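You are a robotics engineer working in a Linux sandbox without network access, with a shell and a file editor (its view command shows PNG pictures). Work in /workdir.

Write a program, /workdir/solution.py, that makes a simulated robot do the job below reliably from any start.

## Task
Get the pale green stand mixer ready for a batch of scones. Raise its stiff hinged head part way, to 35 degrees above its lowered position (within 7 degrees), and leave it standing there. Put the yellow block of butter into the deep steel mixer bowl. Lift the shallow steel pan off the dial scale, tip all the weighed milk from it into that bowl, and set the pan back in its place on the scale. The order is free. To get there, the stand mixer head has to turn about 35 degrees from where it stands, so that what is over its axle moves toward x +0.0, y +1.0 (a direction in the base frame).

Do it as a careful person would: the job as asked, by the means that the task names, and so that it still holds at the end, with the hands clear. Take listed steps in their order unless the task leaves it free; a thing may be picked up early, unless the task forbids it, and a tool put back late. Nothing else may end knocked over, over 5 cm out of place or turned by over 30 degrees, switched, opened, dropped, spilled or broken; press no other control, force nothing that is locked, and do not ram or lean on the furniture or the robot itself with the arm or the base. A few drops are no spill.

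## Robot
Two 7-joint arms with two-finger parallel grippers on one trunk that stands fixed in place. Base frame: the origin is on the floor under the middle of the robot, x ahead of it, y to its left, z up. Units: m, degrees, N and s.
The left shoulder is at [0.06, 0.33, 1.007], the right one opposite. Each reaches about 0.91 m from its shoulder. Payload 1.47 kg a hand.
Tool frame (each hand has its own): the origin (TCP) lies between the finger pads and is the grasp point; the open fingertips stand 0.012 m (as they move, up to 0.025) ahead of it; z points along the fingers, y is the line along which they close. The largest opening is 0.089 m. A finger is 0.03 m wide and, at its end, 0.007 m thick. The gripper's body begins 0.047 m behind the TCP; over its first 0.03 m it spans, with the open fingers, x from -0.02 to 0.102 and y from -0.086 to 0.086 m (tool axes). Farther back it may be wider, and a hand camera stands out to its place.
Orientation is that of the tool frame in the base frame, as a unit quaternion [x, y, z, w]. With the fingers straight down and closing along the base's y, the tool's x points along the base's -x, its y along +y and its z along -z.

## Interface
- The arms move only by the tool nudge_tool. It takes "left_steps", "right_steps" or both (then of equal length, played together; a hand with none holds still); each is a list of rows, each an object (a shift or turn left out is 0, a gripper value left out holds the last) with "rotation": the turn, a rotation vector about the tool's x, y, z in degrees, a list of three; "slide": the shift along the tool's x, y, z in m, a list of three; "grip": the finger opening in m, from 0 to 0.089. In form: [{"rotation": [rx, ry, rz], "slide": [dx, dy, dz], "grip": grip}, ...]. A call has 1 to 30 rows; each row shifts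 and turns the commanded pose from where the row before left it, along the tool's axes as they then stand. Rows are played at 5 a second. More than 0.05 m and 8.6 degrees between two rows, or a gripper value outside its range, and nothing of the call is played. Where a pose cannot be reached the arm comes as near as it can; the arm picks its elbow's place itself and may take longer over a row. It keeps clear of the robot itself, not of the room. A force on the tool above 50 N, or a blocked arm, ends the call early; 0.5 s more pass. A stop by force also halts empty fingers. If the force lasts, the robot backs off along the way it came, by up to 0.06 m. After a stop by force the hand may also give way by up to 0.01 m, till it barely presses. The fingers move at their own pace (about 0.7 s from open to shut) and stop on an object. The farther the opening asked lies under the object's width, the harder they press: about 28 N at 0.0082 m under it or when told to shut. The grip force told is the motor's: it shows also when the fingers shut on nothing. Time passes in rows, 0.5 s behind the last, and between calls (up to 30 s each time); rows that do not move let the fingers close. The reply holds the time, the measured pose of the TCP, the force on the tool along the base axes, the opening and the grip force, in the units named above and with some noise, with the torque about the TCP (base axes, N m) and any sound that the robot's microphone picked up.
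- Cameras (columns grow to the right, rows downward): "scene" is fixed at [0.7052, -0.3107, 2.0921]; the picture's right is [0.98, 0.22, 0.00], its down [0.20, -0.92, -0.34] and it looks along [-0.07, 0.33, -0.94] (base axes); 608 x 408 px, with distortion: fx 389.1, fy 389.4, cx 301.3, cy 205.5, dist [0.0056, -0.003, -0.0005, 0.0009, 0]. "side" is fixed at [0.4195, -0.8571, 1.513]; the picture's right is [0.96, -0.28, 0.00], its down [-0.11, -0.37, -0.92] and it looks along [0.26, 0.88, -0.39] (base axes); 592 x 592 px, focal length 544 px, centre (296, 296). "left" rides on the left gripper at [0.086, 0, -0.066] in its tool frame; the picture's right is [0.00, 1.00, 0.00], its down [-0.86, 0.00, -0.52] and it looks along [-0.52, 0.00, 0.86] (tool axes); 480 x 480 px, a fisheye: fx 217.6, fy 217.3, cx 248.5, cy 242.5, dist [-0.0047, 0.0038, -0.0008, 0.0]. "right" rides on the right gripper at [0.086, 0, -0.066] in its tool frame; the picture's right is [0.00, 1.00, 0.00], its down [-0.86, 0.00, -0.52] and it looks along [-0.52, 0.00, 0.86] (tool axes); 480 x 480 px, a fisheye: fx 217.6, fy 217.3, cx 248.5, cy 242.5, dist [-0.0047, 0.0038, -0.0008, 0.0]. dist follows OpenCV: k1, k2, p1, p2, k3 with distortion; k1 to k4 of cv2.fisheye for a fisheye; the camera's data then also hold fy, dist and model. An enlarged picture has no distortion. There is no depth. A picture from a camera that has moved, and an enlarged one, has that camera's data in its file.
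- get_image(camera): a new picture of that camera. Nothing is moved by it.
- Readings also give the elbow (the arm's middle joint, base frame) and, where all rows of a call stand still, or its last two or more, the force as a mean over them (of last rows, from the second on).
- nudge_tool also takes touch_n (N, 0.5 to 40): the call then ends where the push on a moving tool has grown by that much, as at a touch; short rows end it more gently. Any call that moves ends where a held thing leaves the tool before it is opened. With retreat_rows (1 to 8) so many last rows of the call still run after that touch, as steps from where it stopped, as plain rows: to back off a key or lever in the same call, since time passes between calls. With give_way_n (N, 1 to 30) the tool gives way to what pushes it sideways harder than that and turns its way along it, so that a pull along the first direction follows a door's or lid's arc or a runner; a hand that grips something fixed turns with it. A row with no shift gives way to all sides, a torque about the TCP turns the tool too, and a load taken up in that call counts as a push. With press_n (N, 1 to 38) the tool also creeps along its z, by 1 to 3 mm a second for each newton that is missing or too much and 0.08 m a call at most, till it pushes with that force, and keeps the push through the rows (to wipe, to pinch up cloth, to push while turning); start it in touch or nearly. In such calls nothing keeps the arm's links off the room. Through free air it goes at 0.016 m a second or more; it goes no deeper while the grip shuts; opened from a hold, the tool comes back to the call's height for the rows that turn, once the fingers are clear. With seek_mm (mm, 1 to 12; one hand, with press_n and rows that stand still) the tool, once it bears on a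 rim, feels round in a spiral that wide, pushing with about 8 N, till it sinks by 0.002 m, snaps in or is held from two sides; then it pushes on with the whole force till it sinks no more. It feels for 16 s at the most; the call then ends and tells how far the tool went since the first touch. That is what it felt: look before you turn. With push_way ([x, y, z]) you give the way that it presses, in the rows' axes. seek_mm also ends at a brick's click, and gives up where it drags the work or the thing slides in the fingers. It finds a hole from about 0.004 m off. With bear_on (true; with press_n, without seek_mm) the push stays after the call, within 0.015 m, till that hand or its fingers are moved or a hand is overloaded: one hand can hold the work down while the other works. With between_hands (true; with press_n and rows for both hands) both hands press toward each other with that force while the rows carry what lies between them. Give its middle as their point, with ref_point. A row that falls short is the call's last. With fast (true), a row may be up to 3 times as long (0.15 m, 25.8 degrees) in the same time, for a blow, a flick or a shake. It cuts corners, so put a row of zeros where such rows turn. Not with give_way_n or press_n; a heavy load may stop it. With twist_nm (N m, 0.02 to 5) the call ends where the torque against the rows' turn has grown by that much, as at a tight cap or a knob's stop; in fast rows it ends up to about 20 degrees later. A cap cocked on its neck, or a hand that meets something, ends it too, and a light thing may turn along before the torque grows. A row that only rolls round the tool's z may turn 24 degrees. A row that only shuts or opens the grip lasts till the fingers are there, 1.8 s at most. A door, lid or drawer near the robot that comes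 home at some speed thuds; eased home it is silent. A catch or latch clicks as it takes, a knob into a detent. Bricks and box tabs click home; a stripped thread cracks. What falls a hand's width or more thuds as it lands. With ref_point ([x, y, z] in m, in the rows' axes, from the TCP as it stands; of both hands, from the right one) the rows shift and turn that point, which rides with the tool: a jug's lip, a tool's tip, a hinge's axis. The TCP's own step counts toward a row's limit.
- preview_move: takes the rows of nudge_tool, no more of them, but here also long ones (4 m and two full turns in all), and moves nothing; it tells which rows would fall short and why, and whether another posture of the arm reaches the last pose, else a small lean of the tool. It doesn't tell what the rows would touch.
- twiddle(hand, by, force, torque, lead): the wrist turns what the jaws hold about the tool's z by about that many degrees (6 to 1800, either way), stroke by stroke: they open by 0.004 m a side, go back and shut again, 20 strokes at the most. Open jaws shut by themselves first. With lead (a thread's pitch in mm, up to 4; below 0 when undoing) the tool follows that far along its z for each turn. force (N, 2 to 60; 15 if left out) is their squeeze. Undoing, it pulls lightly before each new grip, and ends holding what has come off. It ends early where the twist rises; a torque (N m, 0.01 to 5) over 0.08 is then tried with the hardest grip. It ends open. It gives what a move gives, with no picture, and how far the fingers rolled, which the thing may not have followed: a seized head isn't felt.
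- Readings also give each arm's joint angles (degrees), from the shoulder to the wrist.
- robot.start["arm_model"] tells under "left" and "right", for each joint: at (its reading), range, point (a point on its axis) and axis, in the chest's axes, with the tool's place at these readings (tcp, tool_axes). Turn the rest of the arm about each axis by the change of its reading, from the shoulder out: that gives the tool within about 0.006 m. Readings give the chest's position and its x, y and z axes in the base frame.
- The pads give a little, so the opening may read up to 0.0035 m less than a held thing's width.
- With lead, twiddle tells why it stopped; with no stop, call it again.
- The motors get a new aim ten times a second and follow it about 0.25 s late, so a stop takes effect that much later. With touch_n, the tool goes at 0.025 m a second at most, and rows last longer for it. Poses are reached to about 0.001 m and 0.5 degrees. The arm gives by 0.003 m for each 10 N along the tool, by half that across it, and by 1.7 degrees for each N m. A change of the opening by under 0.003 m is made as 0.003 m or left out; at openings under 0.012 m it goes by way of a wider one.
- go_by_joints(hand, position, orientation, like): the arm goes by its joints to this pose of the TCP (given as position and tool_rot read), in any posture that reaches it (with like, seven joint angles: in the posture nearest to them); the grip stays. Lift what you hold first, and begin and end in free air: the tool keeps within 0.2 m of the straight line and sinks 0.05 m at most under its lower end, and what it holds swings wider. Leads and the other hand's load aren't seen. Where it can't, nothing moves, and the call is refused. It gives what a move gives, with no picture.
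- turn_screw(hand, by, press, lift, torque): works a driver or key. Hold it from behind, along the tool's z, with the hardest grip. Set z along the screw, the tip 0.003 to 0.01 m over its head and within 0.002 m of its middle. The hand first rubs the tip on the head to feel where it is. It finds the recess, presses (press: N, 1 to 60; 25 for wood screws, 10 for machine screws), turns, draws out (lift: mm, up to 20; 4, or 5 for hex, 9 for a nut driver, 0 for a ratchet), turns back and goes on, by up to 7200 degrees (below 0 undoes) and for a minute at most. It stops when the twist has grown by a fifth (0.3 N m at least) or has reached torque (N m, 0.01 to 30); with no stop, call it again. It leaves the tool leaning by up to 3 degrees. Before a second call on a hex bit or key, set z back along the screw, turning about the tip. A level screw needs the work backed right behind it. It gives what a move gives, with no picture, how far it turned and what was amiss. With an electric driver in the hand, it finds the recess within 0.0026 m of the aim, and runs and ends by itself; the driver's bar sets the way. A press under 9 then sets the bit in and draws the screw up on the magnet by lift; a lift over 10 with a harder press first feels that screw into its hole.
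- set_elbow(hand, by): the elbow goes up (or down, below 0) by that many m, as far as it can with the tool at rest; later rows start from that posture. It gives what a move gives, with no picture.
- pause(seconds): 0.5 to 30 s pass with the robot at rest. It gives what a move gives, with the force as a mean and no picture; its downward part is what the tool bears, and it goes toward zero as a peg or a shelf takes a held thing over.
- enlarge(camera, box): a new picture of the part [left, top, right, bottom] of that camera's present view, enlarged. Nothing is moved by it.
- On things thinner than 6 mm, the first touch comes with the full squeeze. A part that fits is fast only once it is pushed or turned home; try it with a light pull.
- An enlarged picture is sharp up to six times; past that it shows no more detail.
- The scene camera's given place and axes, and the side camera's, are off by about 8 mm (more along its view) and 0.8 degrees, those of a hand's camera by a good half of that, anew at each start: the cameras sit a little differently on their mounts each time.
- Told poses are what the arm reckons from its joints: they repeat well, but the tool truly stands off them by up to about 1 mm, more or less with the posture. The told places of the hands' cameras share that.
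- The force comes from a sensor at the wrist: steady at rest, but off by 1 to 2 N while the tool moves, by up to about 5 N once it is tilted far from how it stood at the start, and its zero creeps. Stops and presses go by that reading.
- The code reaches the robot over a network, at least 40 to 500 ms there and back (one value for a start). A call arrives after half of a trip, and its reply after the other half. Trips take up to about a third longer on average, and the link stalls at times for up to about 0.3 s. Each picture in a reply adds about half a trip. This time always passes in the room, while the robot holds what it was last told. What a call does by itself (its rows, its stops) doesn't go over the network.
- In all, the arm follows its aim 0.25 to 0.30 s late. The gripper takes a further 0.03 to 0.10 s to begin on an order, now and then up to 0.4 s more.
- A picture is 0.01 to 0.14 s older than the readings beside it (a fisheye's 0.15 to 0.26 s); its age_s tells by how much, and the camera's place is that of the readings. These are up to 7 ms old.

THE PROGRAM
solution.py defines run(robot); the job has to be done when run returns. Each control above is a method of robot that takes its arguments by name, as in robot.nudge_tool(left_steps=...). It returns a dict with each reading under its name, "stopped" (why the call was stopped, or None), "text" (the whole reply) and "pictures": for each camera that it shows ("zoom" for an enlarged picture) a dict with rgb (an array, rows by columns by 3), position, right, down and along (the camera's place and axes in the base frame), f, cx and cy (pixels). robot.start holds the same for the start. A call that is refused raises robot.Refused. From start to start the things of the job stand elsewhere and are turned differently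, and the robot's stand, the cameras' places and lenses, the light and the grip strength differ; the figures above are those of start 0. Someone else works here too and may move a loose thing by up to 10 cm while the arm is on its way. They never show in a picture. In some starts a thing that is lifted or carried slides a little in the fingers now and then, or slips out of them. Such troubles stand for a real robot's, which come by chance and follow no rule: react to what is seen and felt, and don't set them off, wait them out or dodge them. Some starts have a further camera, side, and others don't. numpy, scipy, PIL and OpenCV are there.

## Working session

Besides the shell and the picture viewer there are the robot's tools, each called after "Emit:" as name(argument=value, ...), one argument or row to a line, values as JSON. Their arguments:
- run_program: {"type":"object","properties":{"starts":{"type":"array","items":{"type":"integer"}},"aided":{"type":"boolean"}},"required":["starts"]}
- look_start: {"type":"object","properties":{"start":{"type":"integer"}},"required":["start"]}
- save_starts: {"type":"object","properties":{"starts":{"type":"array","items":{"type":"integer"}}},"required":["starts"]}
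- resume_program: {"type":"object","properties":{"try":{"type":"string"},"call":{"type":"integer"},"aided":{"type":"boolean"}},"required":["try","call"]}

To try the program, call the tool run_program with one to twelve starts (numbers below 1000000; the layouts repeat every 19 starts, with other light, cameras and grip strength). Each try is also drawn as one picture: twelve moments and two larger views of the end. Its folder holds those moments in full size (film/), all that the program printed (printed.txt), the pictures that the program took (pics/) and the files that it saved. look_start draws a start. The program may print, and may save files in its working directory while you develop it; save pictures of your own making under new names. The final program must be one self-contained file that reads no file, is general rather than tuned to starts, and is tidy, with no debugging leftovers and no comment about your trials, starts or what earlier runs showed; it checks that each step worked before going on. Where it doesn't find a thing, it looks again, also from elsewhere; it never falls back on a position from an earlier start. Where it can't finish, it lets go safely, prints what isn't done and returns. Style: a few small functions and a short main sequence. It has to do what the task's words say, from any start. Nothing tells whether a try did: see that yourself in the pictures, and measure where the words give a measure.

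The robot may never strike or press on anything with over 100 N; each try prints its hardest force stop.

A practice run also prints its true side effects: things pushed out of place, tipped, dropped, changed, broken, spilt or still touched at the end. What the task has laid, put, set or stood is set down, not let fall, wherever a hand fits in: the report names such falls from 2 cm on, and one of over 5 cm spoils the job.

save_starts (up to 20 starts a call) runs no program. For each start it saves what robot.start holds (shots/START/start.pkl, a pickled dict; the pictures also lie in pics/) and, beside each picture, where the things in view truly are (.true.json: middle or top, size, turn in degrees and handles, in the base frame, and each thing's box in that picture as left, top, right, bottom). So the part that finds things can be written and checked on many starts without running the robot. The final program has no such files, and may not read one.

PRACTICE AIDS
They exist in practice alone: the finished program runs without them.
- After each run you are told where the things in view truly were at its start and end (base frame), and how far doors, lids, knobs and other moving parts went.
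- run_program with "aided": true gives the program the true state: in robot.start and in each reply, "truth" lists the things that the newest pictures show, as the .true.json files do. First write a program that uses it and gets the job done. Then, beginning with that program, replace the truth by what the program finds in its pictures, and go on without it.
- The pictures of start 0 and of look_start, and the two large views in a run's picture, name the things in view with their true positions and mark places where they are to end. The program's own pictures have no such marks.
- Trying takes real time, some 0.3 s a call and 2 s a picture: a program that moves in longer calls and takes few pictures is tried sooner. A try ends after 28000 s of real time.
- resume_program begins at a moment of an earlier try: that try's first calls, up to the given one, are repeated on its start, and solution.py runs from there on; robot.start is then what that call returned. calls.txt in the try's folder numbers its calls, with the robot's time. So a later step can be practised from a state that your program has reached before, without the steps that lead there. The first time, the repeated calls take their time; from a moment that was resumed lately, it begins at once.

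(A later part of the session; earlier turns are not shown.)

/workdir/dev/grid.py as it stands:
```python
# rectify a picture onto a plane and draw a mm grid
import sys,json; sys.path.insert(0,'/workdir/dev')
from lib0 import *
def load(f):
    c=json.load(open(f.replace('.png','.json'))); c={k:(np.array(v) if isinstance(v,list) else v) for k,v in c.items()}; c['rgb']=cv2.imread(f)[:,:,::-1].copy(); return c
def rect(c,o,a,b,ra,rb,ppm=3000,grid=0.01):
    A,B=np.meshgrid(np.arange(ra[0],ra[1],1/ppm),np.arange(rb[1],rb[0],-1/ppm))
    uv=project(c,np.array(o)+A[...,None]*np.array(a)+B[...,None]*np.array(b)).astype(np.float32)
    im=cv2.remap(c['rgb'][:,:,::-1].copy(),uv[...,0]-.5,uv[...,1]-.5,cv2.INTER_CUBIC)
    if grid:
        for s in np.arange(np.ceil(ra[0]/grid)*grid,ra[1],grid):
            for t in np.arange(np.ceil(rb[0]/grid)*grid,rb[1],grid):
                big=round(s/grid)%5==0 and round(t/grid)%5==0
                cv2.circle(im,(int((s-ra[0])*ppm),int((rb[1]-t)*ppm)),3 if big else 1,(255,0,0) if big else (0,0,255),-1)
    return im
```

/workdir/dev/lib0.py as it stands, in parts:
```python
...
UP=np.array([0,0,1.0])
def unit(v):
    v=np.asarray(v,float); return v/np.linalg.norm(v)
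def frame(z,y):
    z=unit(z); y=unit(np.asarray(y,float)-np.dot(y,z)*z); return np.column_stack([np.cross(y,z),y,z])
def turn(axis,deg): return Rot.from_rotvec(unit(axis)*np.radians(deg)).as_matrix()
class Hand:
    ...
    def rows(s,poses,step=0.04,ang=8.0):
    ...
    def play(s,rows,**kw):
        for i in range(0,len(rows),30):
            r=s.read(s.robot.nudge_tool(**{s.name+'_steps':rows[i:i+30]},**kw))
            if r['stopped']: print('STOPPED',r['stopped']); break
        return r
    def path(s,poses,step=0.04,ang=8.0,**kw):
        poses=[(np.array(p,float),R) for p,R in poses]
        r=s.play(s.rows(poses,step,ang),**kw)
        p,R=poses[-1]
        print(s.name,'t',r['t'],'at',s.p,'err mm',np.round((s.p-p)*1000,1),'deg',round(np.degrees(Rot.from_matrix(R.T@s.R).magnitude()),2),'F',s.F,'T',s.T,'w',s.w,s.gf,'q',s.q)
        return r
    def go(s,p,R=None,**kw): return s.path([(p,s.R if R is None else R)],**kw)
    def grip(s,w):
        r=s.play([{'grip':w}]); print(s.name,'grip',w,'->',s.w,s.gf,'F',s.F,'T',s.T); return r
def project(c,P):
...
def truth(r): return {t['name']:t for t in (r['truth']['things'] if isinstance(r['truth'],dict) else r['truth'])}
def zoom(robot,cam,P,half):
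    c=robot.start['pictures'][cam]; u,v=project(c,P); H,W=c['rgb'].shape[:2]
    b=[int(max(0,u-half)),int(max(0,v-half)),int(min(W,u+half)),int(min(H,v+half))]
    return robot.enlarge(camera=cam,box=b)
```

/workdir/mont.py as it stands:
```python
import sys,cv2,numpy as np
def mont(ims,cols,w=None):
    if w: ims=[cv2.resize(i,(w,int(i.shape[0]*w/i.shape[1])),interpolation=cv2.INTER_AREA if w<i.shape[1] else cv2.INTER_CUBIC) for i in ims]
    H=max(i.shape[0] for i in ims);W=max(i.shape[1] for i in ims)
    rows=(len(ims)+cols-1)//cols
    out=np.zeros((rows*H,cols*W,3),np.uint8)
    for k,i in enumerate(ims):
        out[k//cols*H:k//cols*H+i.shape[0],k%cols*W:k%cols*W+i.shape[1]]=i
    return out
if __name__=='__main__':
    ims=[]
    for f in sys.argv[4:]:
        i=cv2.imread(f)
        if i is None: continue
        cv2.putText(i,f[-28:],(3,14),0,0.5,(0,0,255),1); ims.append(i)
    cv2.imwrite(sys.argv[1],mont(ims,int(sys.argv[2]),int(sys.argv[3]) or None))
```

```bash
cd /workdir; sed -e "s/'size': \[[^]]*\], //; s/'name': //; s/  */ /g" runs/005_start0/printed.txt | cut -c1-210 | head -52; ls runs/005_start0/pics | grep png | tr '\n' ' '
```

```text
camera side [ 0.64278761 -0.76604444 0. ]
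left grip 0.05 -> 0.0499 0.0 F [0. 0. 0.] T [0. 0. 0.]
every row is in reach
left t 5.5 at [0.4552 0.0845 1.1876] err mm [ 0.5 1.2 -0.4] deg 0.43 F [ 0.1 -0.4 1.1] T [-0.08 0.12 0.04] w 0.0499 0.1 q [48.1, -1.1, 16.9, 116.7, -82.7, 103.6, 26.4]
left t 10.2 at [0.5315 0.147 1.188 ] err mm [ 0.2 -0.6 0. ] deg 0.35 F [-0.1 -0.7 1. ] T [-0.09 0.11 0.05] w 0.0499 0.1 q [40.6, -3.8, 9.6, 120.0, -89.6, 89.8, 26.2]
left grip 0.0 -> 0.0109 27.9 F [-1.6 1.8 -1.6] T [-0.1 0.15 0.01]
left t 14.2 at [0.5315 0.1663 1.2535] err mm [0.2 0.6 2.8] deg 0.38 F [-1.2 2.2 -7. ] T [-0.19 0.38 0.02] w 0.0109 27.8 q [39.2, -9.9, 7.5, 112.8, -81.8, 84.3, 21.5]
12.6
left t 15.9 at [0.5313 0.1963 1.3076] err mm [-0. -0.2 -0.7] deg 0.12 F [-1.3 1.7 -7.4] T [-0.15 0.33 -0.03] w 0.0109 27.7 q [38.0, -14.7, 3.9, 106.4, -73.8, 79.1, 17.5]
24.0
left t 17.7 at [0.5313 0.2343 1.3539] err mm [-0. -0.4 -0.5] deg 0.11 F [-1.2 2. -9.7] T [-0.11 0.46 -0.02] w 0.0109 27.8 q [40.6, -17.8, -3.5, 99.6, -66.3, 76.2, 13.5]
35.0
left grip 0.05 -> 0.0496 0.0 F [-0.1 -0.3 0.8] T [-0.04 0.08 0.01]
left t 20.9 at [0.454 0.1822 1.3889] err mm [ 0.2 0.7 -0.6] deg 0.0 F [0.1 0.3 0.6] T [-0.06 0.08 -0.04] w 0.0496 0.0 q [42.9, -18.6, 7.9, 94.3, -65.7, 90.9, 13.7]
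left t 25.5 at [0.3271 0.3302 1.2299] err mm [-0.7 0.4 0.6] deg 0.43 F [ 0.1 0.1 -0.7] T [-0.01 0.01 0.01] w 0.0496 0.0 q [89.3, -52.5, -32.6, 96.7, -31.8, 126.1, -132.3]
right t 27.9 at [ 0.6259 -0.3099 1.1576] err mm [-118.8 -7.6 29.6] deg 8.83 F [ 0.2 -0.3 -0.2] T [0.05 0.04 0. ] w 0.0887 0.1 q [152.9, -59.0, -62.9, 44.6, -83.4, 129.6, -175.5]
right t 29.4 at [ 0.6749 -0.3081 1.0771] err mm [-69.8 -5.8 109.1] deg 0.85 F [0. 0.2 0.1] T [-0.03 0.01 0. ] w 0.0887 0.0 q [153.5, -67.5, -66.1, 48.0, -87.7, 122.5, -175.4]
right t 33.0 at [ 0.7048 -0.3071 1.0109] err mm [-39.9 -4.8 82.9] deg 0.65 F [0.3 0.4 0. ] T [-0.05 0.04 0. ] w 0.0887 0.1 q [152.5, -73.8, -69.4, 51.4, -89.1, 115.7, -175.4]
right grip 0.045 -> 0.0443 0.1 F [0.4 0.4 0. ] T [-0.06 0.04 0.01]
right t 35.0 at [ 0.7055 -0.3075 1.0122] err mm [ -39.2 -5.2 -115.8] deg 0.6 F [0.1 0.3 0. ] T [-0.05 0.02 0. ] w 0.0443 0.1 q [152.8, -73.5, -69.5, 50.7, -89.1, 115.8, -175.1]
right t 37.6 at [ 0.6086 -0.0649 1.0969] err mm [ 36.1 -92.5 -33.1] deg 6.19 F [ 0.2 -0.4 -0.3] T [0.05 0.02 0. ] w 0.0443 0.0 q [175.7, -53.7, -92.9, 46.3, -60.5, 112.3, -139.2]
STOPPED stopped in row 5 (right hand): the force on the tool passed its limit at 50 N (the readings are from after the stop); the commanded pose is now the measured one
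right t 39.5 at [0.5804 0.0132 0.9911] err mm [ 7.9 -14.4 21.1] deg 1.29 F [-0.9 -4.2 2.1] T [0.26 0.06 0.28] w 0.0456 1.9 q [171.9, -60.8, -92.5, 67.2, -61.2, 98.0, -125.4]
STOPPED stopped in row 1 (right hand): the force on the tool changed by as much as was asked; the commanded pose now lies on the row's line, as far along as the tool got
right t 40.5 at [0.5801 0.0128 0.9912] err mm [ 7.6 -14.8 66.2] deg 0.26 F [-1. -4.3 2.6] T [0.23 0.14 0.25] w 0.0456 2.2 q [171.8, -60.7, -92.5, 67.4, -61.3, 98.0, -125.2]
{'butter', 'centre': [0.726, -0.314, 0.918], 'yaw': 32.0, 'tilt': 0, 'foot_top_z': [0.9, 0.936]}
right grip 0.068 -> 0.0679 0.1 F [-0.2 -0.5 0.2] T [0.03 0. 0. ]
right t 43.4 at [0.5798 0.0161 1.0219] err mm [ 7.3 -11.5 -178.1] deg 1.21 F [-0.3 0. 0.6] T [ 0.03 -0.04 0. ] w 0.0679 0.2 q [175.4, -58.6, -92.8, 61.2, -60.5, 101.7, -126.3]
right grip 0.04 -> 0.04 0.0 F [ 0.1 -0.1 -0.1] T [0.03 0.03 0. ]
right t 47.5 at [ 0.6952 -0.1408 1.2291] err mm [ 1. -0.1 0.2] deg 0.24 F [ 1. -0.6 -0.2] T [0.07 0.07 0.12] w 0.04 0.1 q [132.0, -53.7, -72.6, 83.7, -68.2, 61.6, -71.5]
right t 48.7 at [ 0.7327 -0.1175 1.1887] err mm [-0.1 0.9 -0.1] deg 0.16 F [ 0.5 -0.5 -0.3] T [0.08 0.02 0.1 ] w 0.04 0.1 q [139.7, -55.9, -80.4, 79.6, -71.3, 57.5, -71.5]
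right t 50.9 at [ 0.7586 -0.1044 1.1617] err mm [ 0. -0.9 -0.3] deg 0.1 F [ 1.4 -0.6 -0.4] T [0.09 0.09 0.15] w 0.04 0.1 q [145.2, -58.2, -85.1, 75.5, -73.4, 55.3, -72.0]
F0 [ 0.8 -0.8 -0.5] [0.11 0.03 0.14]
right grip 0.0 -> 0.0068 27.9 F [ 1. -0.5 -0.4] T [-0.1 0.44 0.11]
{'scale pan', 'centre': [0.875, -0.043, 1.156], 'yaw': 177.0, 'tilt': 4, 'foot_top_z': [1.119, 1.193]}
right t 56.9 at [ 0.7584 -0.1045 1.191 ] err mm [-0.2 -1. -1. ] deg 0.5 F [ 0.6 -1. -3.9] T [-0.06 0.42 0.15] w 0.0068 28.0 q [147.9, -56.4, -84.4, 70.2, -71.1, 58.8, -74.5]
F1 [ 0.9 -0.9 -3.5] [-0.08 0.45 0.16] {'scale pan', 'centre': [0.875, -0.044, 1.186], 'yaw': 177.0, 'tilt': 5, 'foot_top_z': [1.148, 1.224]}
right t 63.5 at [ 0.4191 -0.1931 1.1924] err mm [-0.3 1.2 -1.6] deg 0.26 F [ 0.6 -0.5 -3.9] T [-0.1 0.38 0.11] w 0.0068 27.5 q [88.7, -73.1, -32.9, 136.6, -60.6, 70.0, -55.0]
{'scale pan', 'centre': [0.536, -0.133, 1.187], 'yaw': 177.0, 'tilt': 5, 'foot_top_z': [1.149, 1.224]}
right t 64.9 at [ 0.4197 -0.1921 1.1405] err mm [ 0.2 -0. -0.4] deg 0.41 F [ 0.3 -0.2 -3.4] T [-0.22 0.39 0.05] w 0.0068 27.0 q [87.4, -70.4, -34.7, 141.3, -63.7, 72.1, -56.3]
{'scale pan', 'centre': [0.537, -0.134, 1.123], 'yaw': 177.0, 'tilt': 7, 'foot_top_z': [1.08, 1.166]}
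right t 67.3 at [ 0.4203 -0.1851 1.1588] err mm [ 0. -1.5 -0.1] deg 0.57 F [ 0.5 -0.7 -4. ] T [-0.21 0.44 0.07] w 0.0068 27.7 q [89.4, -60.8, -31.9, 133.9, -60.0, 78.6, -60.1]
20 {'scale pan', 'centre': [0.537, -0.131, 1.13], 'yaw': 177.0, 'tilt': 16, 'foot_top_z': [1.067, 1.192]}
right t 69.1 at [ 0.4218 -0.1685 1.175 ] err mm [0.2 0.4 0.1] deg 0.3 F [ 0.2 -0.5 -3.9] T [-0.22 0.39 0.04] w 0.0068 28.4 q [92.4, -50.4, -30.5, 126.3, -58.5, 84.9, -64.0]
30 {'scale pan', 'centre': [0.538, -0.12, 1.136], 'yaw': 178.0, 'tilt': 26, 'foot_top_z': [1.052, 1.22]}
right t 70.8 at [ 0.4232 -0.1481 1.197 ] err mm [-0.1 0.6 0.2] deg 0.36 F [ 0.5 -0.3 -2.8] T [-0.1 0.33 0.02] w 0.0068 27.7 q [95.4, -38.6, -30.6, 116.2, -56.3, 91.9, -69.1]
40 {'scale pan', 'centre': [0.539, -0.108, 1.148], 'yaw': 178.0, 'tilt': 36, 'foot_top_z': [1.047, 1.248]}
right t 72.7 at [ 0.4258 -0.1236 1.2234] err mm [ 0.2 -0.3 -0.3] deg 0.12 F [ 0.4 -0.2 -3.1] T [-0.09 0.23 0. ] w 0.0068 27.8 q [96.8, -26.2, -31.2, 105.3, -54.5, 97.4, -76.1]
50 {'scale pan', 'centre': [0.541, -0.092, 1.167], 'yaw': 178.0, 'tilt': 46, 'foot_top_z': [1.052, 1.281]}
right t 75.1 at [ 0.4278 -0.0938 1.2463] err mm [-0.3 -0. 0.6] deg 0.4 F [ 0.6 -0.7 -2.8] T [-0.01 0.25 0.03] w 0.0068 28.1 q [97.2, -12.7, -32.6, 93.6, -52.8, 102.2, -84.6]
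60 {'scale pan', 'centre': [0.542, -0.072, 1.184], 'yaw': 179.0, 'tilt': 56, 'foot_top_z': [1.058, 1.309]}
right t 76.8 at [ 0.4322 -0.0614 1.2631] err mm [ 1.2 -0.6 0.8] deg 0.49 F [ 0.4 -0.8 -2.6] T [0.02 0.24 0.04] w 0.0068 28.1 q [95.3, 2.3, -34.7, 80.2, -50.1, 106.4, -95.3]
000_left.png 000_right.png 000_scene.png 000_side.png 005_left.png 007_left.png 010_zoom.png 020_right.png 026_right.png 028_right.png 032_right.png 033_zoom.png 036_right.png 040_right.png 044_right.png 045_zoom.png 048_zoom.png 052_zoom.png 053_right.png 058_zoom.png 061_zoom.png 063_zoom.png 065_zoom.png 068_zoom.png 070_zoom.png 072_zoom.png 
```

View /workdir/runs/005_start0/film.png

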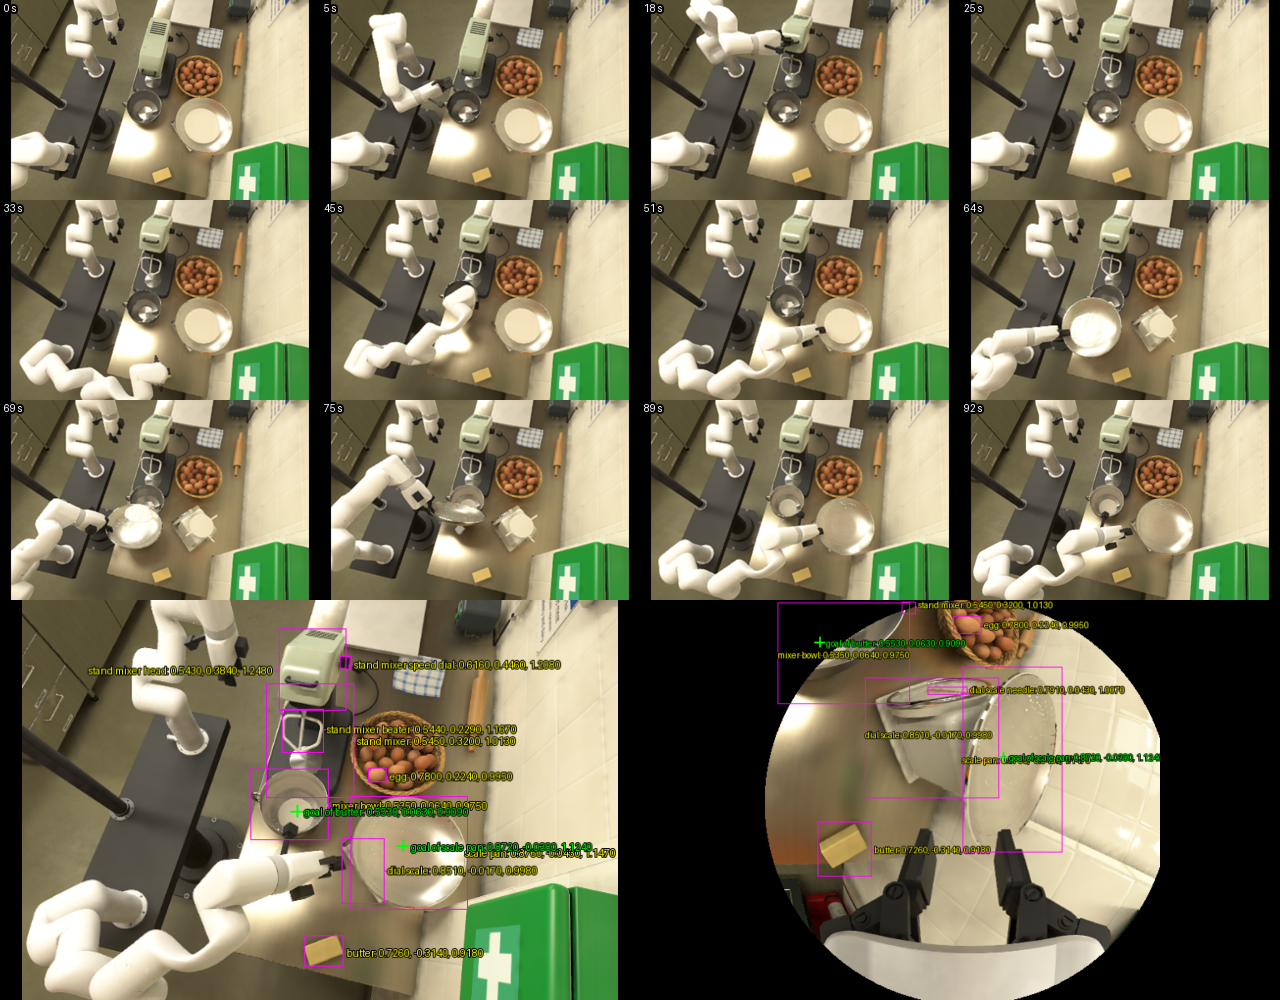

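```bash
cd /workdir; P=runs/005_start0/pics; python3 mont.py v/a.png 4 440 $P/{005_left,007_left,010_zoom,040_right,044_right,053_right,048_zoom,052_zoom,061_zoom,063_zoom,065_zoom,072_zoom}.png
```

```text
(no output)
```

View /workdir/v/a.png

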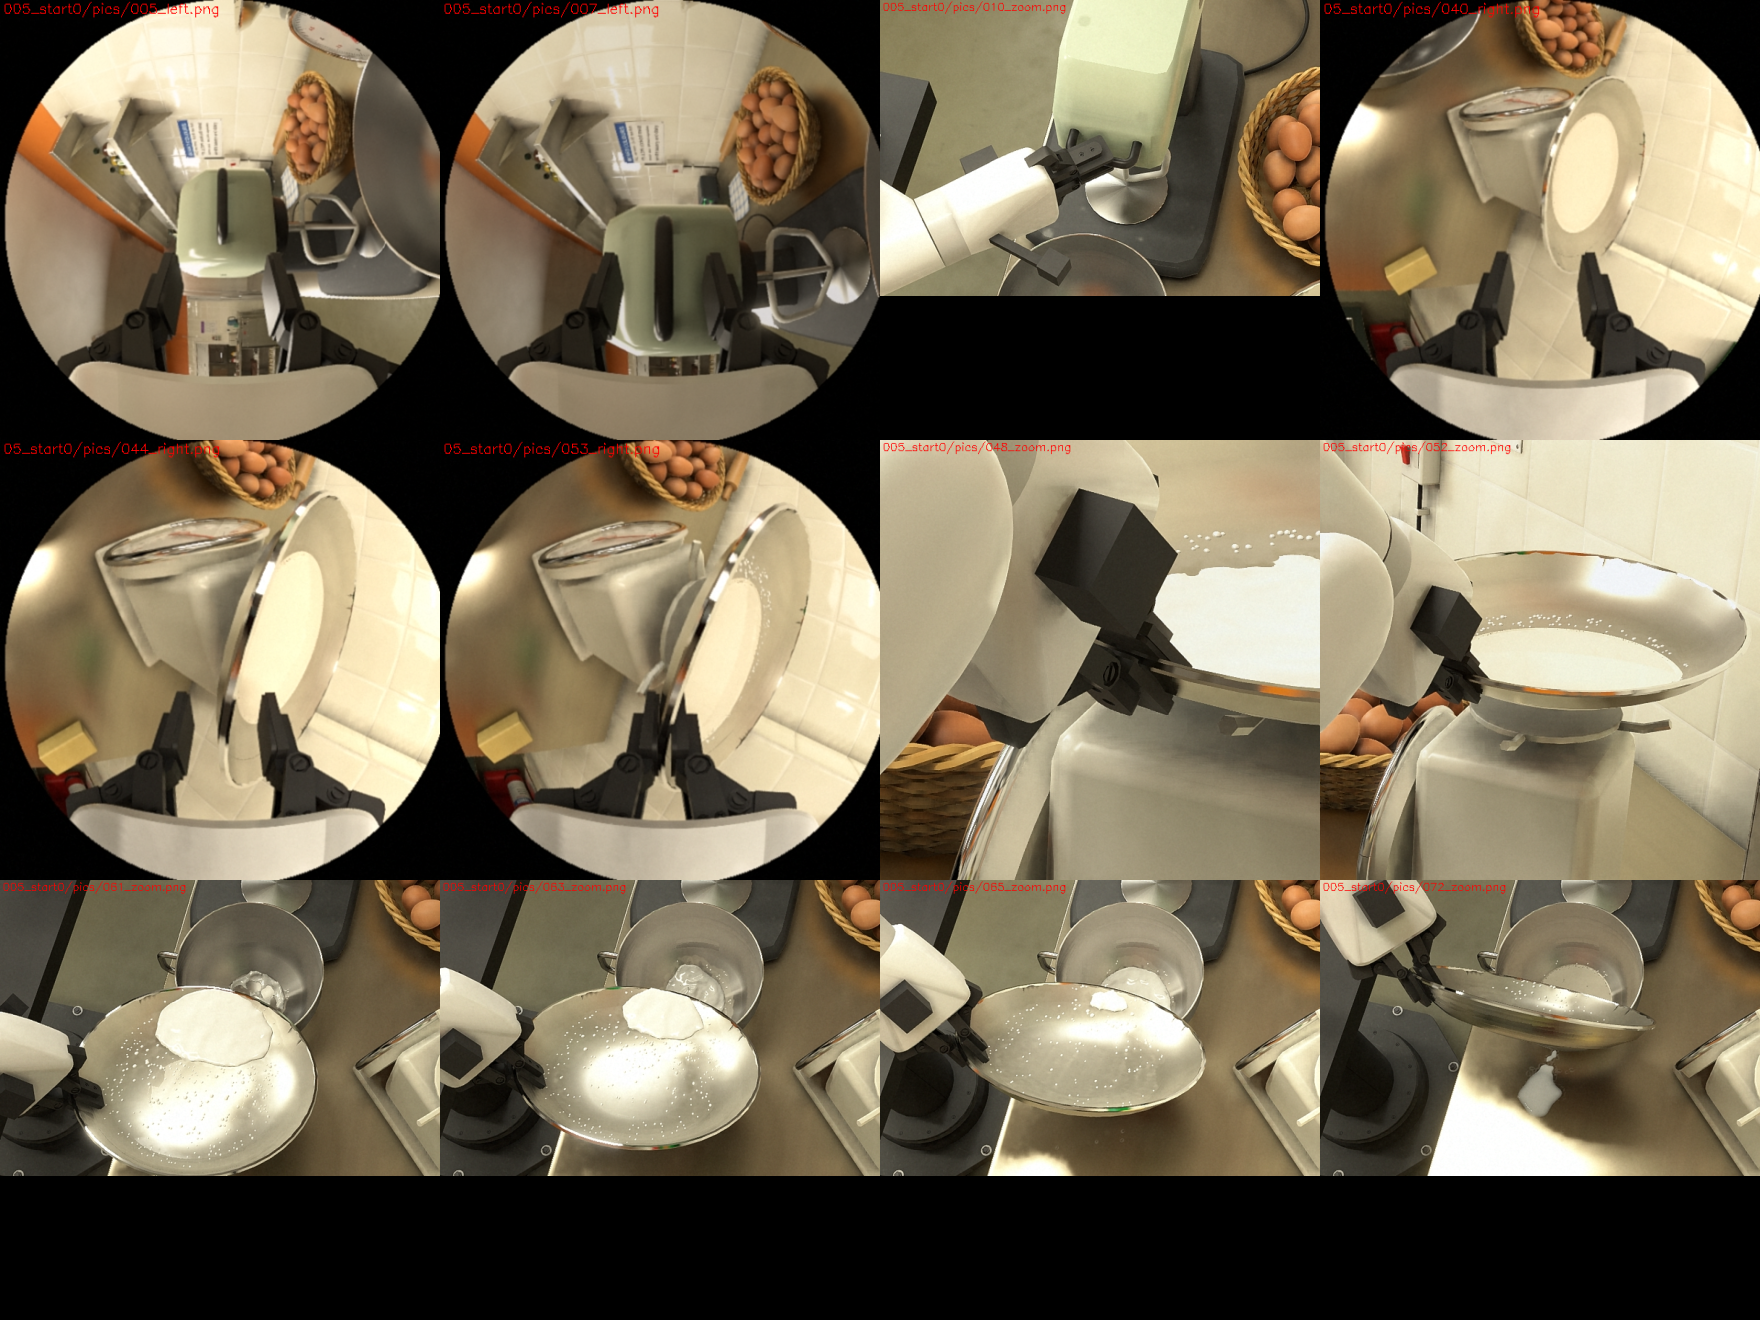

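```bash
cd /workdir; python3 - <<'E'
import sys; sys.path.insert(0,'/workdir/dev'); sys.path.insert(0,'/workdir')
from grid import *; from mont import mont; import glob
ims=[]
for i in range(12):
    im=cv2.imread(f'shots/{i}/pics/000_right.png')[270:440,40:460]
    im=cv2.resize(im,None,fx=1.4,fy=1.4,interpolation=cv2.INTER_CUBIC)
    s=pickle.load(open(f'shots/{i}/start.pkl','rb')); c=s['pictures']['right']
    p=np.array(s['right_position']);R=Rot.from_quat(s['right_tool_rot']).as_matrix()
    for sg in(1,-1):
        for x in(.015,-.015):
            for z in (0.012,-0.03):
                u=(project(c,p+R@[x,sg*0.0444,z])-[40,270])*1.4; cv2.circle(im,(int(u[0]),int(u[1])),2,(0,0,255),-1)
    ims.append(im)
    print(i,((c['position']-p)@R).round(4),(c['along']@R).round(4),c['cx'],c['cy'])
cv2.imwrite('v/a.png',mont(ims,3))
E
```

```text
0 [ 0.0867  0.0004 -0.0657] [-0.5151  0.0016  0.8572] 248.5 242.5
1 [ 0.0873 -0.0006 -0.0656] [-5.184e-01  5.000e-04  8.551e-01] 248.5 242.5
2 [ 0.087   0.0008 -0.0656] [-0.517  -0.0009  0.856 ] 248.5 242.5
3 [ 0.0862 -0.0008 -0.0659] [-0.5172  0.002   0.8559] 248.5 242.5
4 [ 0.0872  0.0006 -0.0658] [-0.516   0.      0.8566] 248.5 242.5
5 [ 0.0867  0.0004 -0.0645] [-5.159e-01  5.000e-04  8.567e-01] 248.5 242.5
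6 [ 0.0861  0.001  -0.0658] [-0.5182  0.0013  0.8553] 248.5 242.5
7 [ 0.0873 -0.0002 -0.0659] [-0.5172  0.      0.8559] 248.5 242.5
8 [ 0.0865 -0.0007 -0.0659] [-5.171e-01 -8.000e-04  8.559e-01] 248.5 242.5
9 [ 0.0869  0.0002 -0.066 ] [-5.178e-01 -7.000e-04  8.555e-01] 248.5 242.5
10 [ 0.0868 -0.0004 -0.066 ] [-0.5156 -0.      0.8568] 248.5 242.5
11 [ 0.0854  0.0004 -0.0655] [-5.170e-01  5.000e-04  8.559e-01] 248.5 242.5
```

View /workdir/v/a.png

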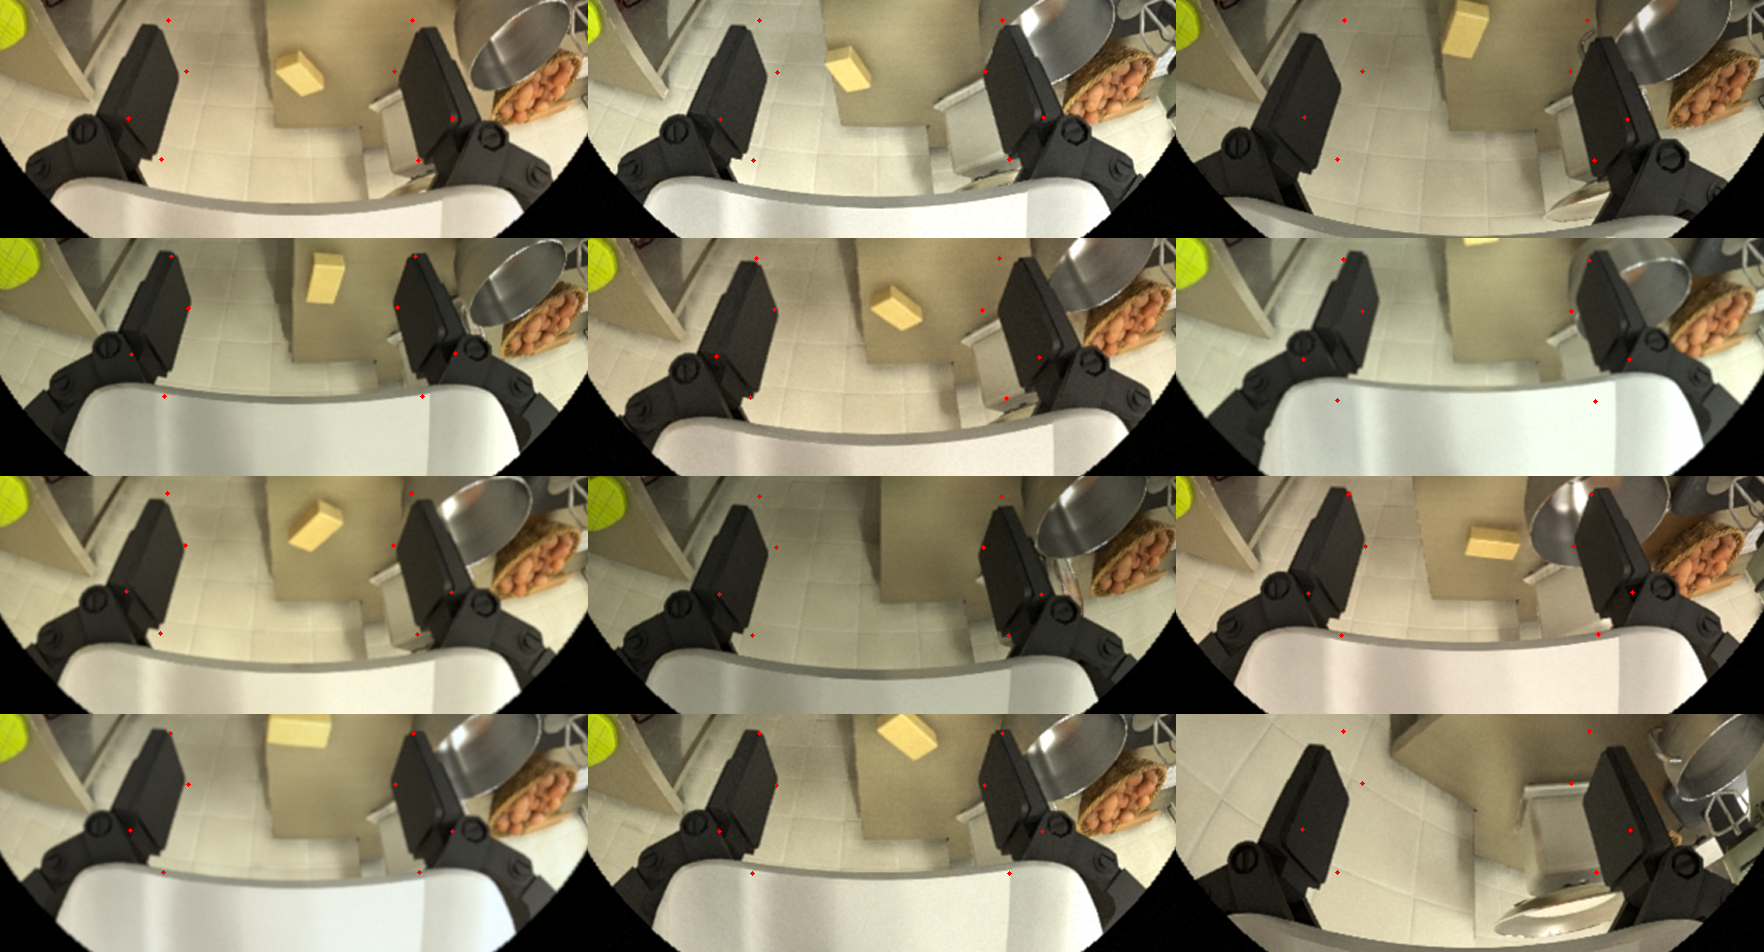

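```bash
cd /workdir; cat > dev/e5.py <<'E'
LOG=[]
def ease(n):
    s=np.linspace(0,1,n+1)[1:]; return s-np.sin(2*np.pi*s)/(2*np.pi)
class H2(Hand):
    last={}
    def read(s,r):
        super().read(r)
        for n,t in truth(r).items():
            if n in('butter','mixer bowl','scale pan'):
                c=np.array(t['centre']); held=s.name=='right' and s.gf>5 and np.linalg.norm(c-s.p)<0.17 and n!='mixer bowl'
                key=(n,held); v=np.r_[(c-s.p)@s.R if held else c]
                if s.name=='right' or n not in getattr(H2,'held',()):
                    if key in H2.last and np.linalg.norm(v-H2.last[key])>0.003: print('  ** t',r['t'],n,'in hand' if held else 'world',H2.last[key].round(3),'->',v.round(3),'yaw',t['yaw'],'tilt',t['tilt'],'tcp',s.p)
                    H2.last[key]=v
        return r
    def path(s,poses,step=0.04,ang=8.0,tag='',**kw):
        poses=[(np.array(p,float),R) for p,R in poses]
        r=s.play(s.rows(poses,step,ang),**kw); p,R=poses[-1]
        e=np.linalg.norm(s.p-p)
        print(tag,s.name,'t',r['t'],s.p,'err',round(e*1000,1),'F',s.F,'w',s.w,s.gf,'q',np.round(s.q).astype(int))
        if e>0.01 and not r['stopped']: raise RuntimeError('short')
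        return r
    def glide(s,p,R,n,**kw):
        rv=Rot.from_matrix(s.R.T@R).as_rotvec()
        return s.path([(s.p+u*(p-s.p),s.R@Rot.from_rotvec(u*rv).as_matrix()) for u in ease(n)],**kw)
    def snap(s,tag,cam=None,P=None,half=70):
        r=zoom(s.robot,'scene',P,half) if P is not None else s.robot.get_image(camera=cam or s.name)
        s.read(r) if s.name+'_position' in r else None
        c=list(r['pictures'].values())[0]
        LOG.append(dict(tag=tag,cam=c,p=s.p,R=s.R,w=s.w,truth=truth(r),keys=list(r)))
def down(a): 
    x=turn(UP,a)@[1,0,0]; return frame(-UP,np.cross(-UP,x))
def head(robot,L,T):
    h=T['stand mixer head']; H=np.array(h['handles'][0]); piv=np.array(h['pivot']); ax=unit(h['axis'])
    back=np.cross(ax,UP); side=-ax
    z=unit(np.cos(np.radians(35))*side+np.sin(np.radians(35))*back)
    Rg=frame(z,-UP); G=H-0.01*z-0.005*side
    L.snap('L0')
    L.path([(G-0.11*z-0.08*side+0.05*UP,Rg),(G-0.11*z+0.04*UP,Rg)],tag='look'); L.snap('L1')
    L.grip(0.05)
    L.go(G-0.06*z,Rg); L.snap('L2')
    L.go(G,Rg,touch_n=8); L.grip(0.0); L.snap('L3')
    L.path([(piv+turn(ax,a)@(G-piv),turn(ax,a)@Rg) for a in 35*ease(20)],tag='raise')
    L.grip(0.05)
    L.go(L.p-0.06*L.R[:,2]); L.snap('L4')
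    L.path([(L.p-0.08*L.R[:,2]-0.08*side,L.R),(robot.start['left_position'],down(180))]); L.snap('S1','scene')
def bowlc(T):
    b=T['mixer bowl']; c=np.array(b['centre']); a=np.radians(b['yaw']); return np.array([c[0]-0.0185*np.cos(a),c[1]-0.0185*np.sin(a),1.05])
def butter(robot,R):
    R.snap('R0')
    R.go([0.42,-0.3,1.2],down(90)); R.snap('R1')
    for h in (0.17,0.07,0.07):
        b=truth(R.r)['butter']; c=np.array(b['centre']); a=(b['yaw']+110)%180-110
        if a<-70: a+=180
        Rg=down(a); G=c-0.022*Rg[:,0]+[0,0,0.010]
        if h==0.17: R.path([((R.p+G+h*UP)/2,down((90+a)/2)),(G+h*UP,Rg)],tag='over')
        else: R.go(G+h*UP,Rg)
        R.snap('Rb%.2f'%h)
    R.go(G,touch_n=8); R.grip(0.0); R.snap('Rheld0')
    R.glide(np.r_[G[:2],1.13],Rg,10,tag='lift'); R.snap('Rheld1')
    Rb=down(20)
    for h in (1.16,1.10):
        B=bowlc(truth(R.r)); D=B-0.026*Rb[:,0]
        R.glide(np.r_[D[:2],h],Rb,16 if h>1.15 else 5,tag='bowl'); R.snap('Rbowl%.2f'%h)
    R.go([*D[:2],0.925],touch_n=3,tag='set'); print(truth(R.r)['butter']); R.snap('Rin')
    R.grip(0.066); R.go([*D[:2],1.16]); R.snap('Rout'); print(truth(R.r)['butter'],truth(R.r)['mixer bowl'])
def pan(robot,R):
    T=truth(R.r)
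    P=np.array(T['scale pan']['centre']); P[2]=1.168
    yaw=30; psi=55; pitch=46
    Rp=turn(UP,yaw); gR=frame(turn([0,1,0],pitch)@[1,0,0],turn([0,1,0],pitch)@UP); gp=np.array([-0.131,0,-0.006])
    G=P+Rp@gp; Rg=Rp@gR
    R.go(G-0.1*Rg[:,2]+0.07*UP,Rg,tag='panlook'); R.snap('Rp0'); R.snap('Zp0',P=P,half=80)
    R.grip(0.04)
    R.go(G-0.06*Rg[:,2],Rg); R.snap('Rp1')
    R.go(G,touch_n=5); R.snap('Rp2')
    R.play([{'grip':w} for w in (0.025,0.018,0.013)]); R.grip(0.0);  print(truth(R.r)['scale pan'])
    R.glide(G+[0,0,0.04],Rg,12,tag='lift'); print(R.T,truth(R.r)['scale pan']); R.snap('Rp3'); R.snap('Zp3',P=P,half=80)
    B=bowlc(truth(R.r))
    def pose(th,h,back=0.005):
        d=turn(UP,yaw+psi)@[1,0,0]; Q=turn(np.cross(UP,d),th)@Rp
        C=np.r_[B[:2],h]-back*d-Q@turn(UP,psi)@[0.137,0,0]
        return C+Q@gp,Q@gR
    R.glide(*pose(0,1.2),22,tag='carry'); R.snap('Rp4'); R.snap('S4','scene')
    B=bowlc(truth(R.r))
    R.glide(*pose(10,1.11),15,tag='lower'); R.snap('Rp5'); R.snap('S5','scene')
    R.path([pose(t,np.interp(t,[10,35],[1.11,1.068])) for t in 10+58*ease(30)],tag='pour'); print(truth(R.r)['scale pan'])
    robot.pause(seconds=2); R.snap('Rp6')
    R.path([pose(t,np.interp(t,[0,10,35],[1.2,1.11,1.068])) for t in 68-68*ease(20)],tag='right')
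    R.glide(G+[0,0,0.04],Rg,18,tag='back'); print(R.T,truth(R.r)['scale pan']); R.snap('Rp7'); R.snap('Zp7',P=P,half=80)
    R.go(G-[0,0,0.003],touch_n=3); print(truth(R.r)['scale pan'])
    R.grip(0.04); R.go(G-0.1*Rg[:,2]); R.snap('Rp8'); print(truth(R.r)['scale pan'])
    R.go([0.4,-0.33,1.25]); R.snap('S9','scene')
def run(robot):
    L,R=H2(robot,'left'),H2(robot,'right'); T=truth(robot.start)
    try:
        head(robot,L,T); R.read(L.r); butter(robot,R); pan(robot,R)
    except RuntimeError as e: print('FAILED',e)
    pickle.dump(LOG,open('log.pkl','wb'))
E
cat dev/lib0.py dev/e5.py > solution.py
```

```text
(no output)
```

Emit:
run_program(
  starts=[0,11],
  aided=true,
)

```text
start 0: the program ran to its end; ended at 30 s after 19 calls; force stops 0; side effects: none; picture: runs/006_start0/film.png
truly, at the start (base frame, m): stand mixer head middle [0.544, 0.33, 1.186], turned to -0.0 degrees (shut 0.0, open 50.0); butter middle [0.726, -0.314, 0.918], turned 32.0 degrees; mixer bowl middle [0.528, 0.027, 0.975], turned -178.0 degrees; scale pan middle [0.872, -0.038, 1.147], turned -180.0 degrees; stand mixer speed dial middle [0.617, 0.405, 1.189], turned to 0.0 degrees (shut 0.0, open 120.0); stand mixer beater middle [0.545, 0.25, 1.032], turned to 0.0 degrees (shut 0.0, open 180.0); stand mixer middle [0.545, 0.32, 1.013], turned 0.0 degrees
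truly, at the end (base frame, m): stand mixer head middle [0.543, 0.384, 1.248], turned to 35.1 degrees (shut 0.0, open 50.0); butter middle [0.726, -0.314, 0.918], turned 32.0 degrees; mixer bowl middle [0.528, 0.027, 0.975], turned -178.0 degrees; scale pan middle [0.872, -0.038, 1.147], turned -180.0 degrees; stand mixer beater middle [0.544, 0.229, 1.168], turned to 0.0 degrees (shut 0.0, open 180.0); stand mixer speed dial middle [0.616, 0.446, 1.208], turned to 0.0 degrees (shut 0.0, open 120.0); dial scale cradle middle [0.872, -0.038, 1.12], slid to 0.0004 (shut -0.002, open 0.016); stand mixer middle [0.545, 0.32, 1.013], turned 0.0 degrees; dial scale middle [0.851, -0.017, 0.998], turned -135.0 degrees; dial scale needle middle [0.791, 0.042, 1.007], turned to 9.0 degrees (shut -60.0, open 380.0)
truly, parts that move: stand mixer head turns from 0 (shut) to 50 (open) degrees: -0 at the start, -0 to 35.1 on the way, 35.1 at the end; stand mixer speed dial turns from 0 (shut) to 120 (open) degrees: 0 at the start, 0 to 0 on the way, 0 at the end; stand mixer beater turns from 0 (shut) to 180 (open) degrees: 0 at the start, 0 to 0 on the way, 0 at the end; dial scale needle turns from -60 (shut) to 380 (open) degrees: 9 at the start, 9 to 9 on the way, 9 at the end; dial scale cradle slides from -2 (shut) to 16 (open) mm: 0.4 at the start, 0.4 to 0.4 on the way, 0.4 at the end
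look left t 4.9 [0.4407 0.085  1.2279] err 0.2 F [-0.1 -0.7  1. ] w 0.0887 0.1 q [ 26 -11  37 119 -81  95  20]
left grip 0.05 -> 0.0499 0.0 F [ 0.1 -0.4  0.9] T [-0.08  0.11  0.05]
 left t 7.2 [0.4814 0.1131 1.1889] err 1.2 F [-0.4 -0.6  1.2] w 0.0499 0.1 q [ 24 -10  33 124 -85  88  26]
 left t 10.3 [0.5309 0.1492 1.1869] err 1.4 F [-0.2 -0.4  1. ] w 0.0499 0.1 q [ 19  -9  28 124 -90  81  27]
left grip 0.0 -> 0.0109 27.7 F [-0.1 -0.3  1. ] T [-0.08  0.12  0.02]
raise left t 16.2 [0.5304 0.2357 1.3525] err 1.6 F [ -1.6   1.7 -10.7] w 0.0109 27.9 q [ 19 -22  10 105 -60  64  11]
left grip 0.05 -> 0.0496 0.1 F [ 0.1 -0.4  0.5] T [-0.01  0.07  0.05]
 left t 18.5 [0.4806 0.2062 1.375 ] err 0.9 F [-0.2 -0.1  0.6] w 0.0496 0.1 q [ 23 -25  14 104 -60  72  11]
 left t 24.1 [0.329  0.3295 1.2279] err 1.9 F [0.2 0.1 0.1] w 0.0496 0.0 q [  89  -52  -33   97  -32  126 -133]
 right t 27.3 [ 0.4206 -0.3     1.1996] err 0.7 F [ 0.3 -0.3  0.5] w 0.0887 0.0 q [ 39 -19 -25  95  -8 102 -77]
over right t 29.9 [ 0.6859 -0.3234  1.1036] err 22.3 F [ 0.  -0.1 -0.1] w 0.0887 0.0 q [  6  50 -26  22  20 111 -40]
FAILED short

start 11: the program ran to its end; ended at 47 s after 30 calls; force stops 0; side effects: butter broken; butter is still touched; picture: runs/006_start11/film.png
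truly, at the start (base frame, m): stand mixer head middle [0.831, 0.344, 1.186], turned to -0.0 degrees (shut 0.0, open 50.0); butter middle [0.356, -0.104, 0.918], turned -78.0 degrees; mixer bowl middle [0.538, 0.063, 0.975], turned -91.0 degrees; scale pan middle [0.802, -0.148, 1.147], turned 135.0 degrees
truly, at the end (base frame, m): stand mixer head middle [0.867, 0.382, 1.247], turned to 34.4 degrees (shut 0.0, open 50.0); butter middle [0.524, 0.068, 1.143], turned -155.0 degrees; mixer bowl middle [0.538, 0.063, 0.975], turned -91.0 degrees; scale pan middle [0.802, -0.148, 1.147], turned 135.0 degrees; stand mixer beater middle [0.758, 0.273, 1.166], turned to 0.0 degrees (shut 0.0, open 180.0); dial scale needle middle [0.801, -0.035, 1.007], turned to 9.0 degrees (shut -60.0, open 380.0); dial scale cradle middle [0.802, -0.148, 1.12], slid to 0.0004 (shut -0.002, open 0.016); dial scale middle [0.802, -0.118, 0.998], turned -180.0 degrees
truly, parts that move: stand mixer head turns from 0 (shut) to 50 (open) degrees: -0 at the start, -0 to 34.4 on the way, 34.4 at the end; stand mixer beater turns from 0 (shut) to 180 (open) degrees: 0 at the start, 0 to 0 on the way, 0 at the end; stand mixer speed dial turns from 0 (shut) to 120 (open) degrees: 0 at the start, 0 to 0 on the way, 0 at the end; dial scale needle turns from -60 (shut) to 380 (open) degrees: 9 at the start, 9 to 9 on the way, 9 at the end; dial scale cradle slides from -2 (shut) to 16 (open) mm: 0.4 at the start, 0.4 to 0.4 on the way, 0.4 at the end
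look left t 5.2 [0.584  0.2436 1.2276] err 0.5 F [0.5 0.5 1.5] w 0.089 0.2 q [  91  -71  -58  136 -137   45  -10]
left grip 0.05 -> 0.0499 0.0 F [0.4 0.5 1.5] T [ 0.06  0.23 -0.08]
 left t 9.2 [0.6328 0.2355 1.1891] err 1.5 F [0.6 0.1 1.6] w 0.0499 0.1 q [  99  -72  -67  131 -147   45   -6]
 left t 12.4 [0.6927 0.224  1.1873] err 0.8 F [0.5 0.2 1.2] w 0.0499 0.1 q [ 110  -71  -73  118 -150   43   -7]
left grip 0.0 -> 0.0109 27.9 F [ 0.8 -0.2  3. ] T [ 0.05  0.04 -0.08]
raise left t 18.5 [0.7527 0.2843 1.3518] err 2.8 F [-6.8 -1.  -2.4] w 0.0109 28.1 q [128 -62 -63  75 -91  54 -37]
left grip 0.05 -> 0.0496 0.1 F [0.  0.1 1.3] T [0.05 0.18 0.01]
 left t 21.8 [0.7012 0.3003 1.3714] err 2.5 F [0.6 0.  0.8] w 0.0496 0.0 q [118 -61 -57  84 -88  56 -34]
 left t 26.6 [0.3259 0.3298 1.2312] err 1.8 F [0.2 0.3 0.2] w 0.0496 0.1 q [ 109  -61  -30   94  -39  137 -117]
 right t 29.9 [ 0.4196 -0.2996  1.2003] err 0.6 F [0.3 0.  0.3] w 0.089 0.1 q [ 43 -20 -28  95 -10 102 -75]
over right t 31.9 [ 0.3595 -0.1258  1.0982] err 1.1 F [ 0.4 -0.1  0.1] w 0.089 0.1 q [ 52 -23 -14 117  -5  85 -62]
 right t 33.2 [ 0.3611 -0.1255  0.9984] err 0.7 F [ 0.4 -0.1  0.1] w 0.089 0.0 q [ 51 -22 -15 133  -6  69 -63]
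 right t 34.2 [ 0.3606 -0.1252  0.9985] err 0.6 F [ 0.3 -0.1  0.2] w 0.089 0.1 q [ 51 -22 -14 133  -6  69 -62]
 right t 37.9 [ 0.3608 -0.1256  0.9274] err 0.6 F [0.4 0.  0.3] w 0.089 0.1 q [ 50 -18 -15 142  -6  56 -63]
right grip 0.0 -> 0.04 22.0 F [-0.3 -0.6  3.3] T [-0.02 -0.03  0.02]
lift right t 42.4 [ 0.3606 -0.1248  1.1294] err 0.9 F [ 0.4  0.2 -1.7] w 0.0381 22.1 q [ 51 -22 -13 111  -5  90 -63]
bowl right t 46.6 [0.503  0.0585 1.156 ] err 18.3 F [ 0.3 -0.1 -1.6] w 0.0381 23.0 q [ 44  43 -11  22   8 116  14]
FAILED short
```

```bash
cd /workdir; python3 - <<'E'
s=open('dev/e5.py').read()
s=s[:s.index('def head')]+'''
def bowlc(T):
    b=T['mixer bowl']; c=np.array(b['centre']); a=np.radians(b['yaw']); return np.array([c[0]-0.0185*np.cos(a),c[1]-0.0185*np.sin(a),1.05])
SH=np.array([0.06,-0.33,1.007])
def span(p,R):
    z=R[:,2]; v=SH-(p-0.247*z); a=v@z; return np.hypot(a,np.linalg.norm(v-a*z)-0.076)
def lean(p,R):
    p=np.array(p,float)
    for a in range(0,45,2):
        Q=turn(np.cross(p-SH,UP),a)@R
        if span(p,Q)<0.625: break
    return p,Q
def run(robot):
    R=H2(robot,'right')
    b=truth(R.r)['butter']; c=np.array(b['centre']); a=(b['yaw']+70)%180-70
    target,off={356:(4,0.022),726:(6,0.022),596:(9,0.012),639:(12,0.0)}[int(round(c[0]*1000))]
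    R.go([0.42,-0.3,1.2],down(90))
    Rg=down(a); G=c-off*Rg[:,0]+[0,0,0.008]
    R.path([((R.p+G+0.12*UP)/2,down((90+a)/2)),lean(G+0.12*UP,Rg),(G+0.04*UP,Rg)])
    R.go(G,touch_n=8)
    w=0.060
    while R.gf<target and w>0.04:
        R.grip(w); w-=0.003
    R.read(robot.pause(seconds=1)); print(R.w,R.gf,R.F,R.T)
    R.glide(*lean([*G[:2],1.11],Rg),12,tag='lift'); print(truth(R.r)['butter'])
    R.read(robot.pause(seconds=3)); print(R.w,R.gf,R.F,R.T,truth(R.r)['butter'])
    B=bowlc(truth(R.r)); Rb=down(np.degrees(np.arctan2(*(B-SH)[1::-1]))); D=B-0.026*Rb[:,0]
    R.glide(*lean([*D[:2],1.12],Rb),16,tag='bowl'); R.snap('x')
    R.go([*D[:2],1.02],Rb)
    R.go([*D[:2],0.925],touch_n=3,tag='set'); print(truth(R.r)['butter']); R.snap('Rin')
    R.grip(0.066); R.path([([*D[:2],1.02],Rb),lean([*D[:2],1.12],Rb)]); R.snap('Rout'); print(truth(R.r)['butter'],truth(R.r)['mixer bowl'])
'''
open('dev/e6.py','w').write(s)
E
cat dev/lib0.py dev/e6.py > solution.py
```

```text
(no output)
```

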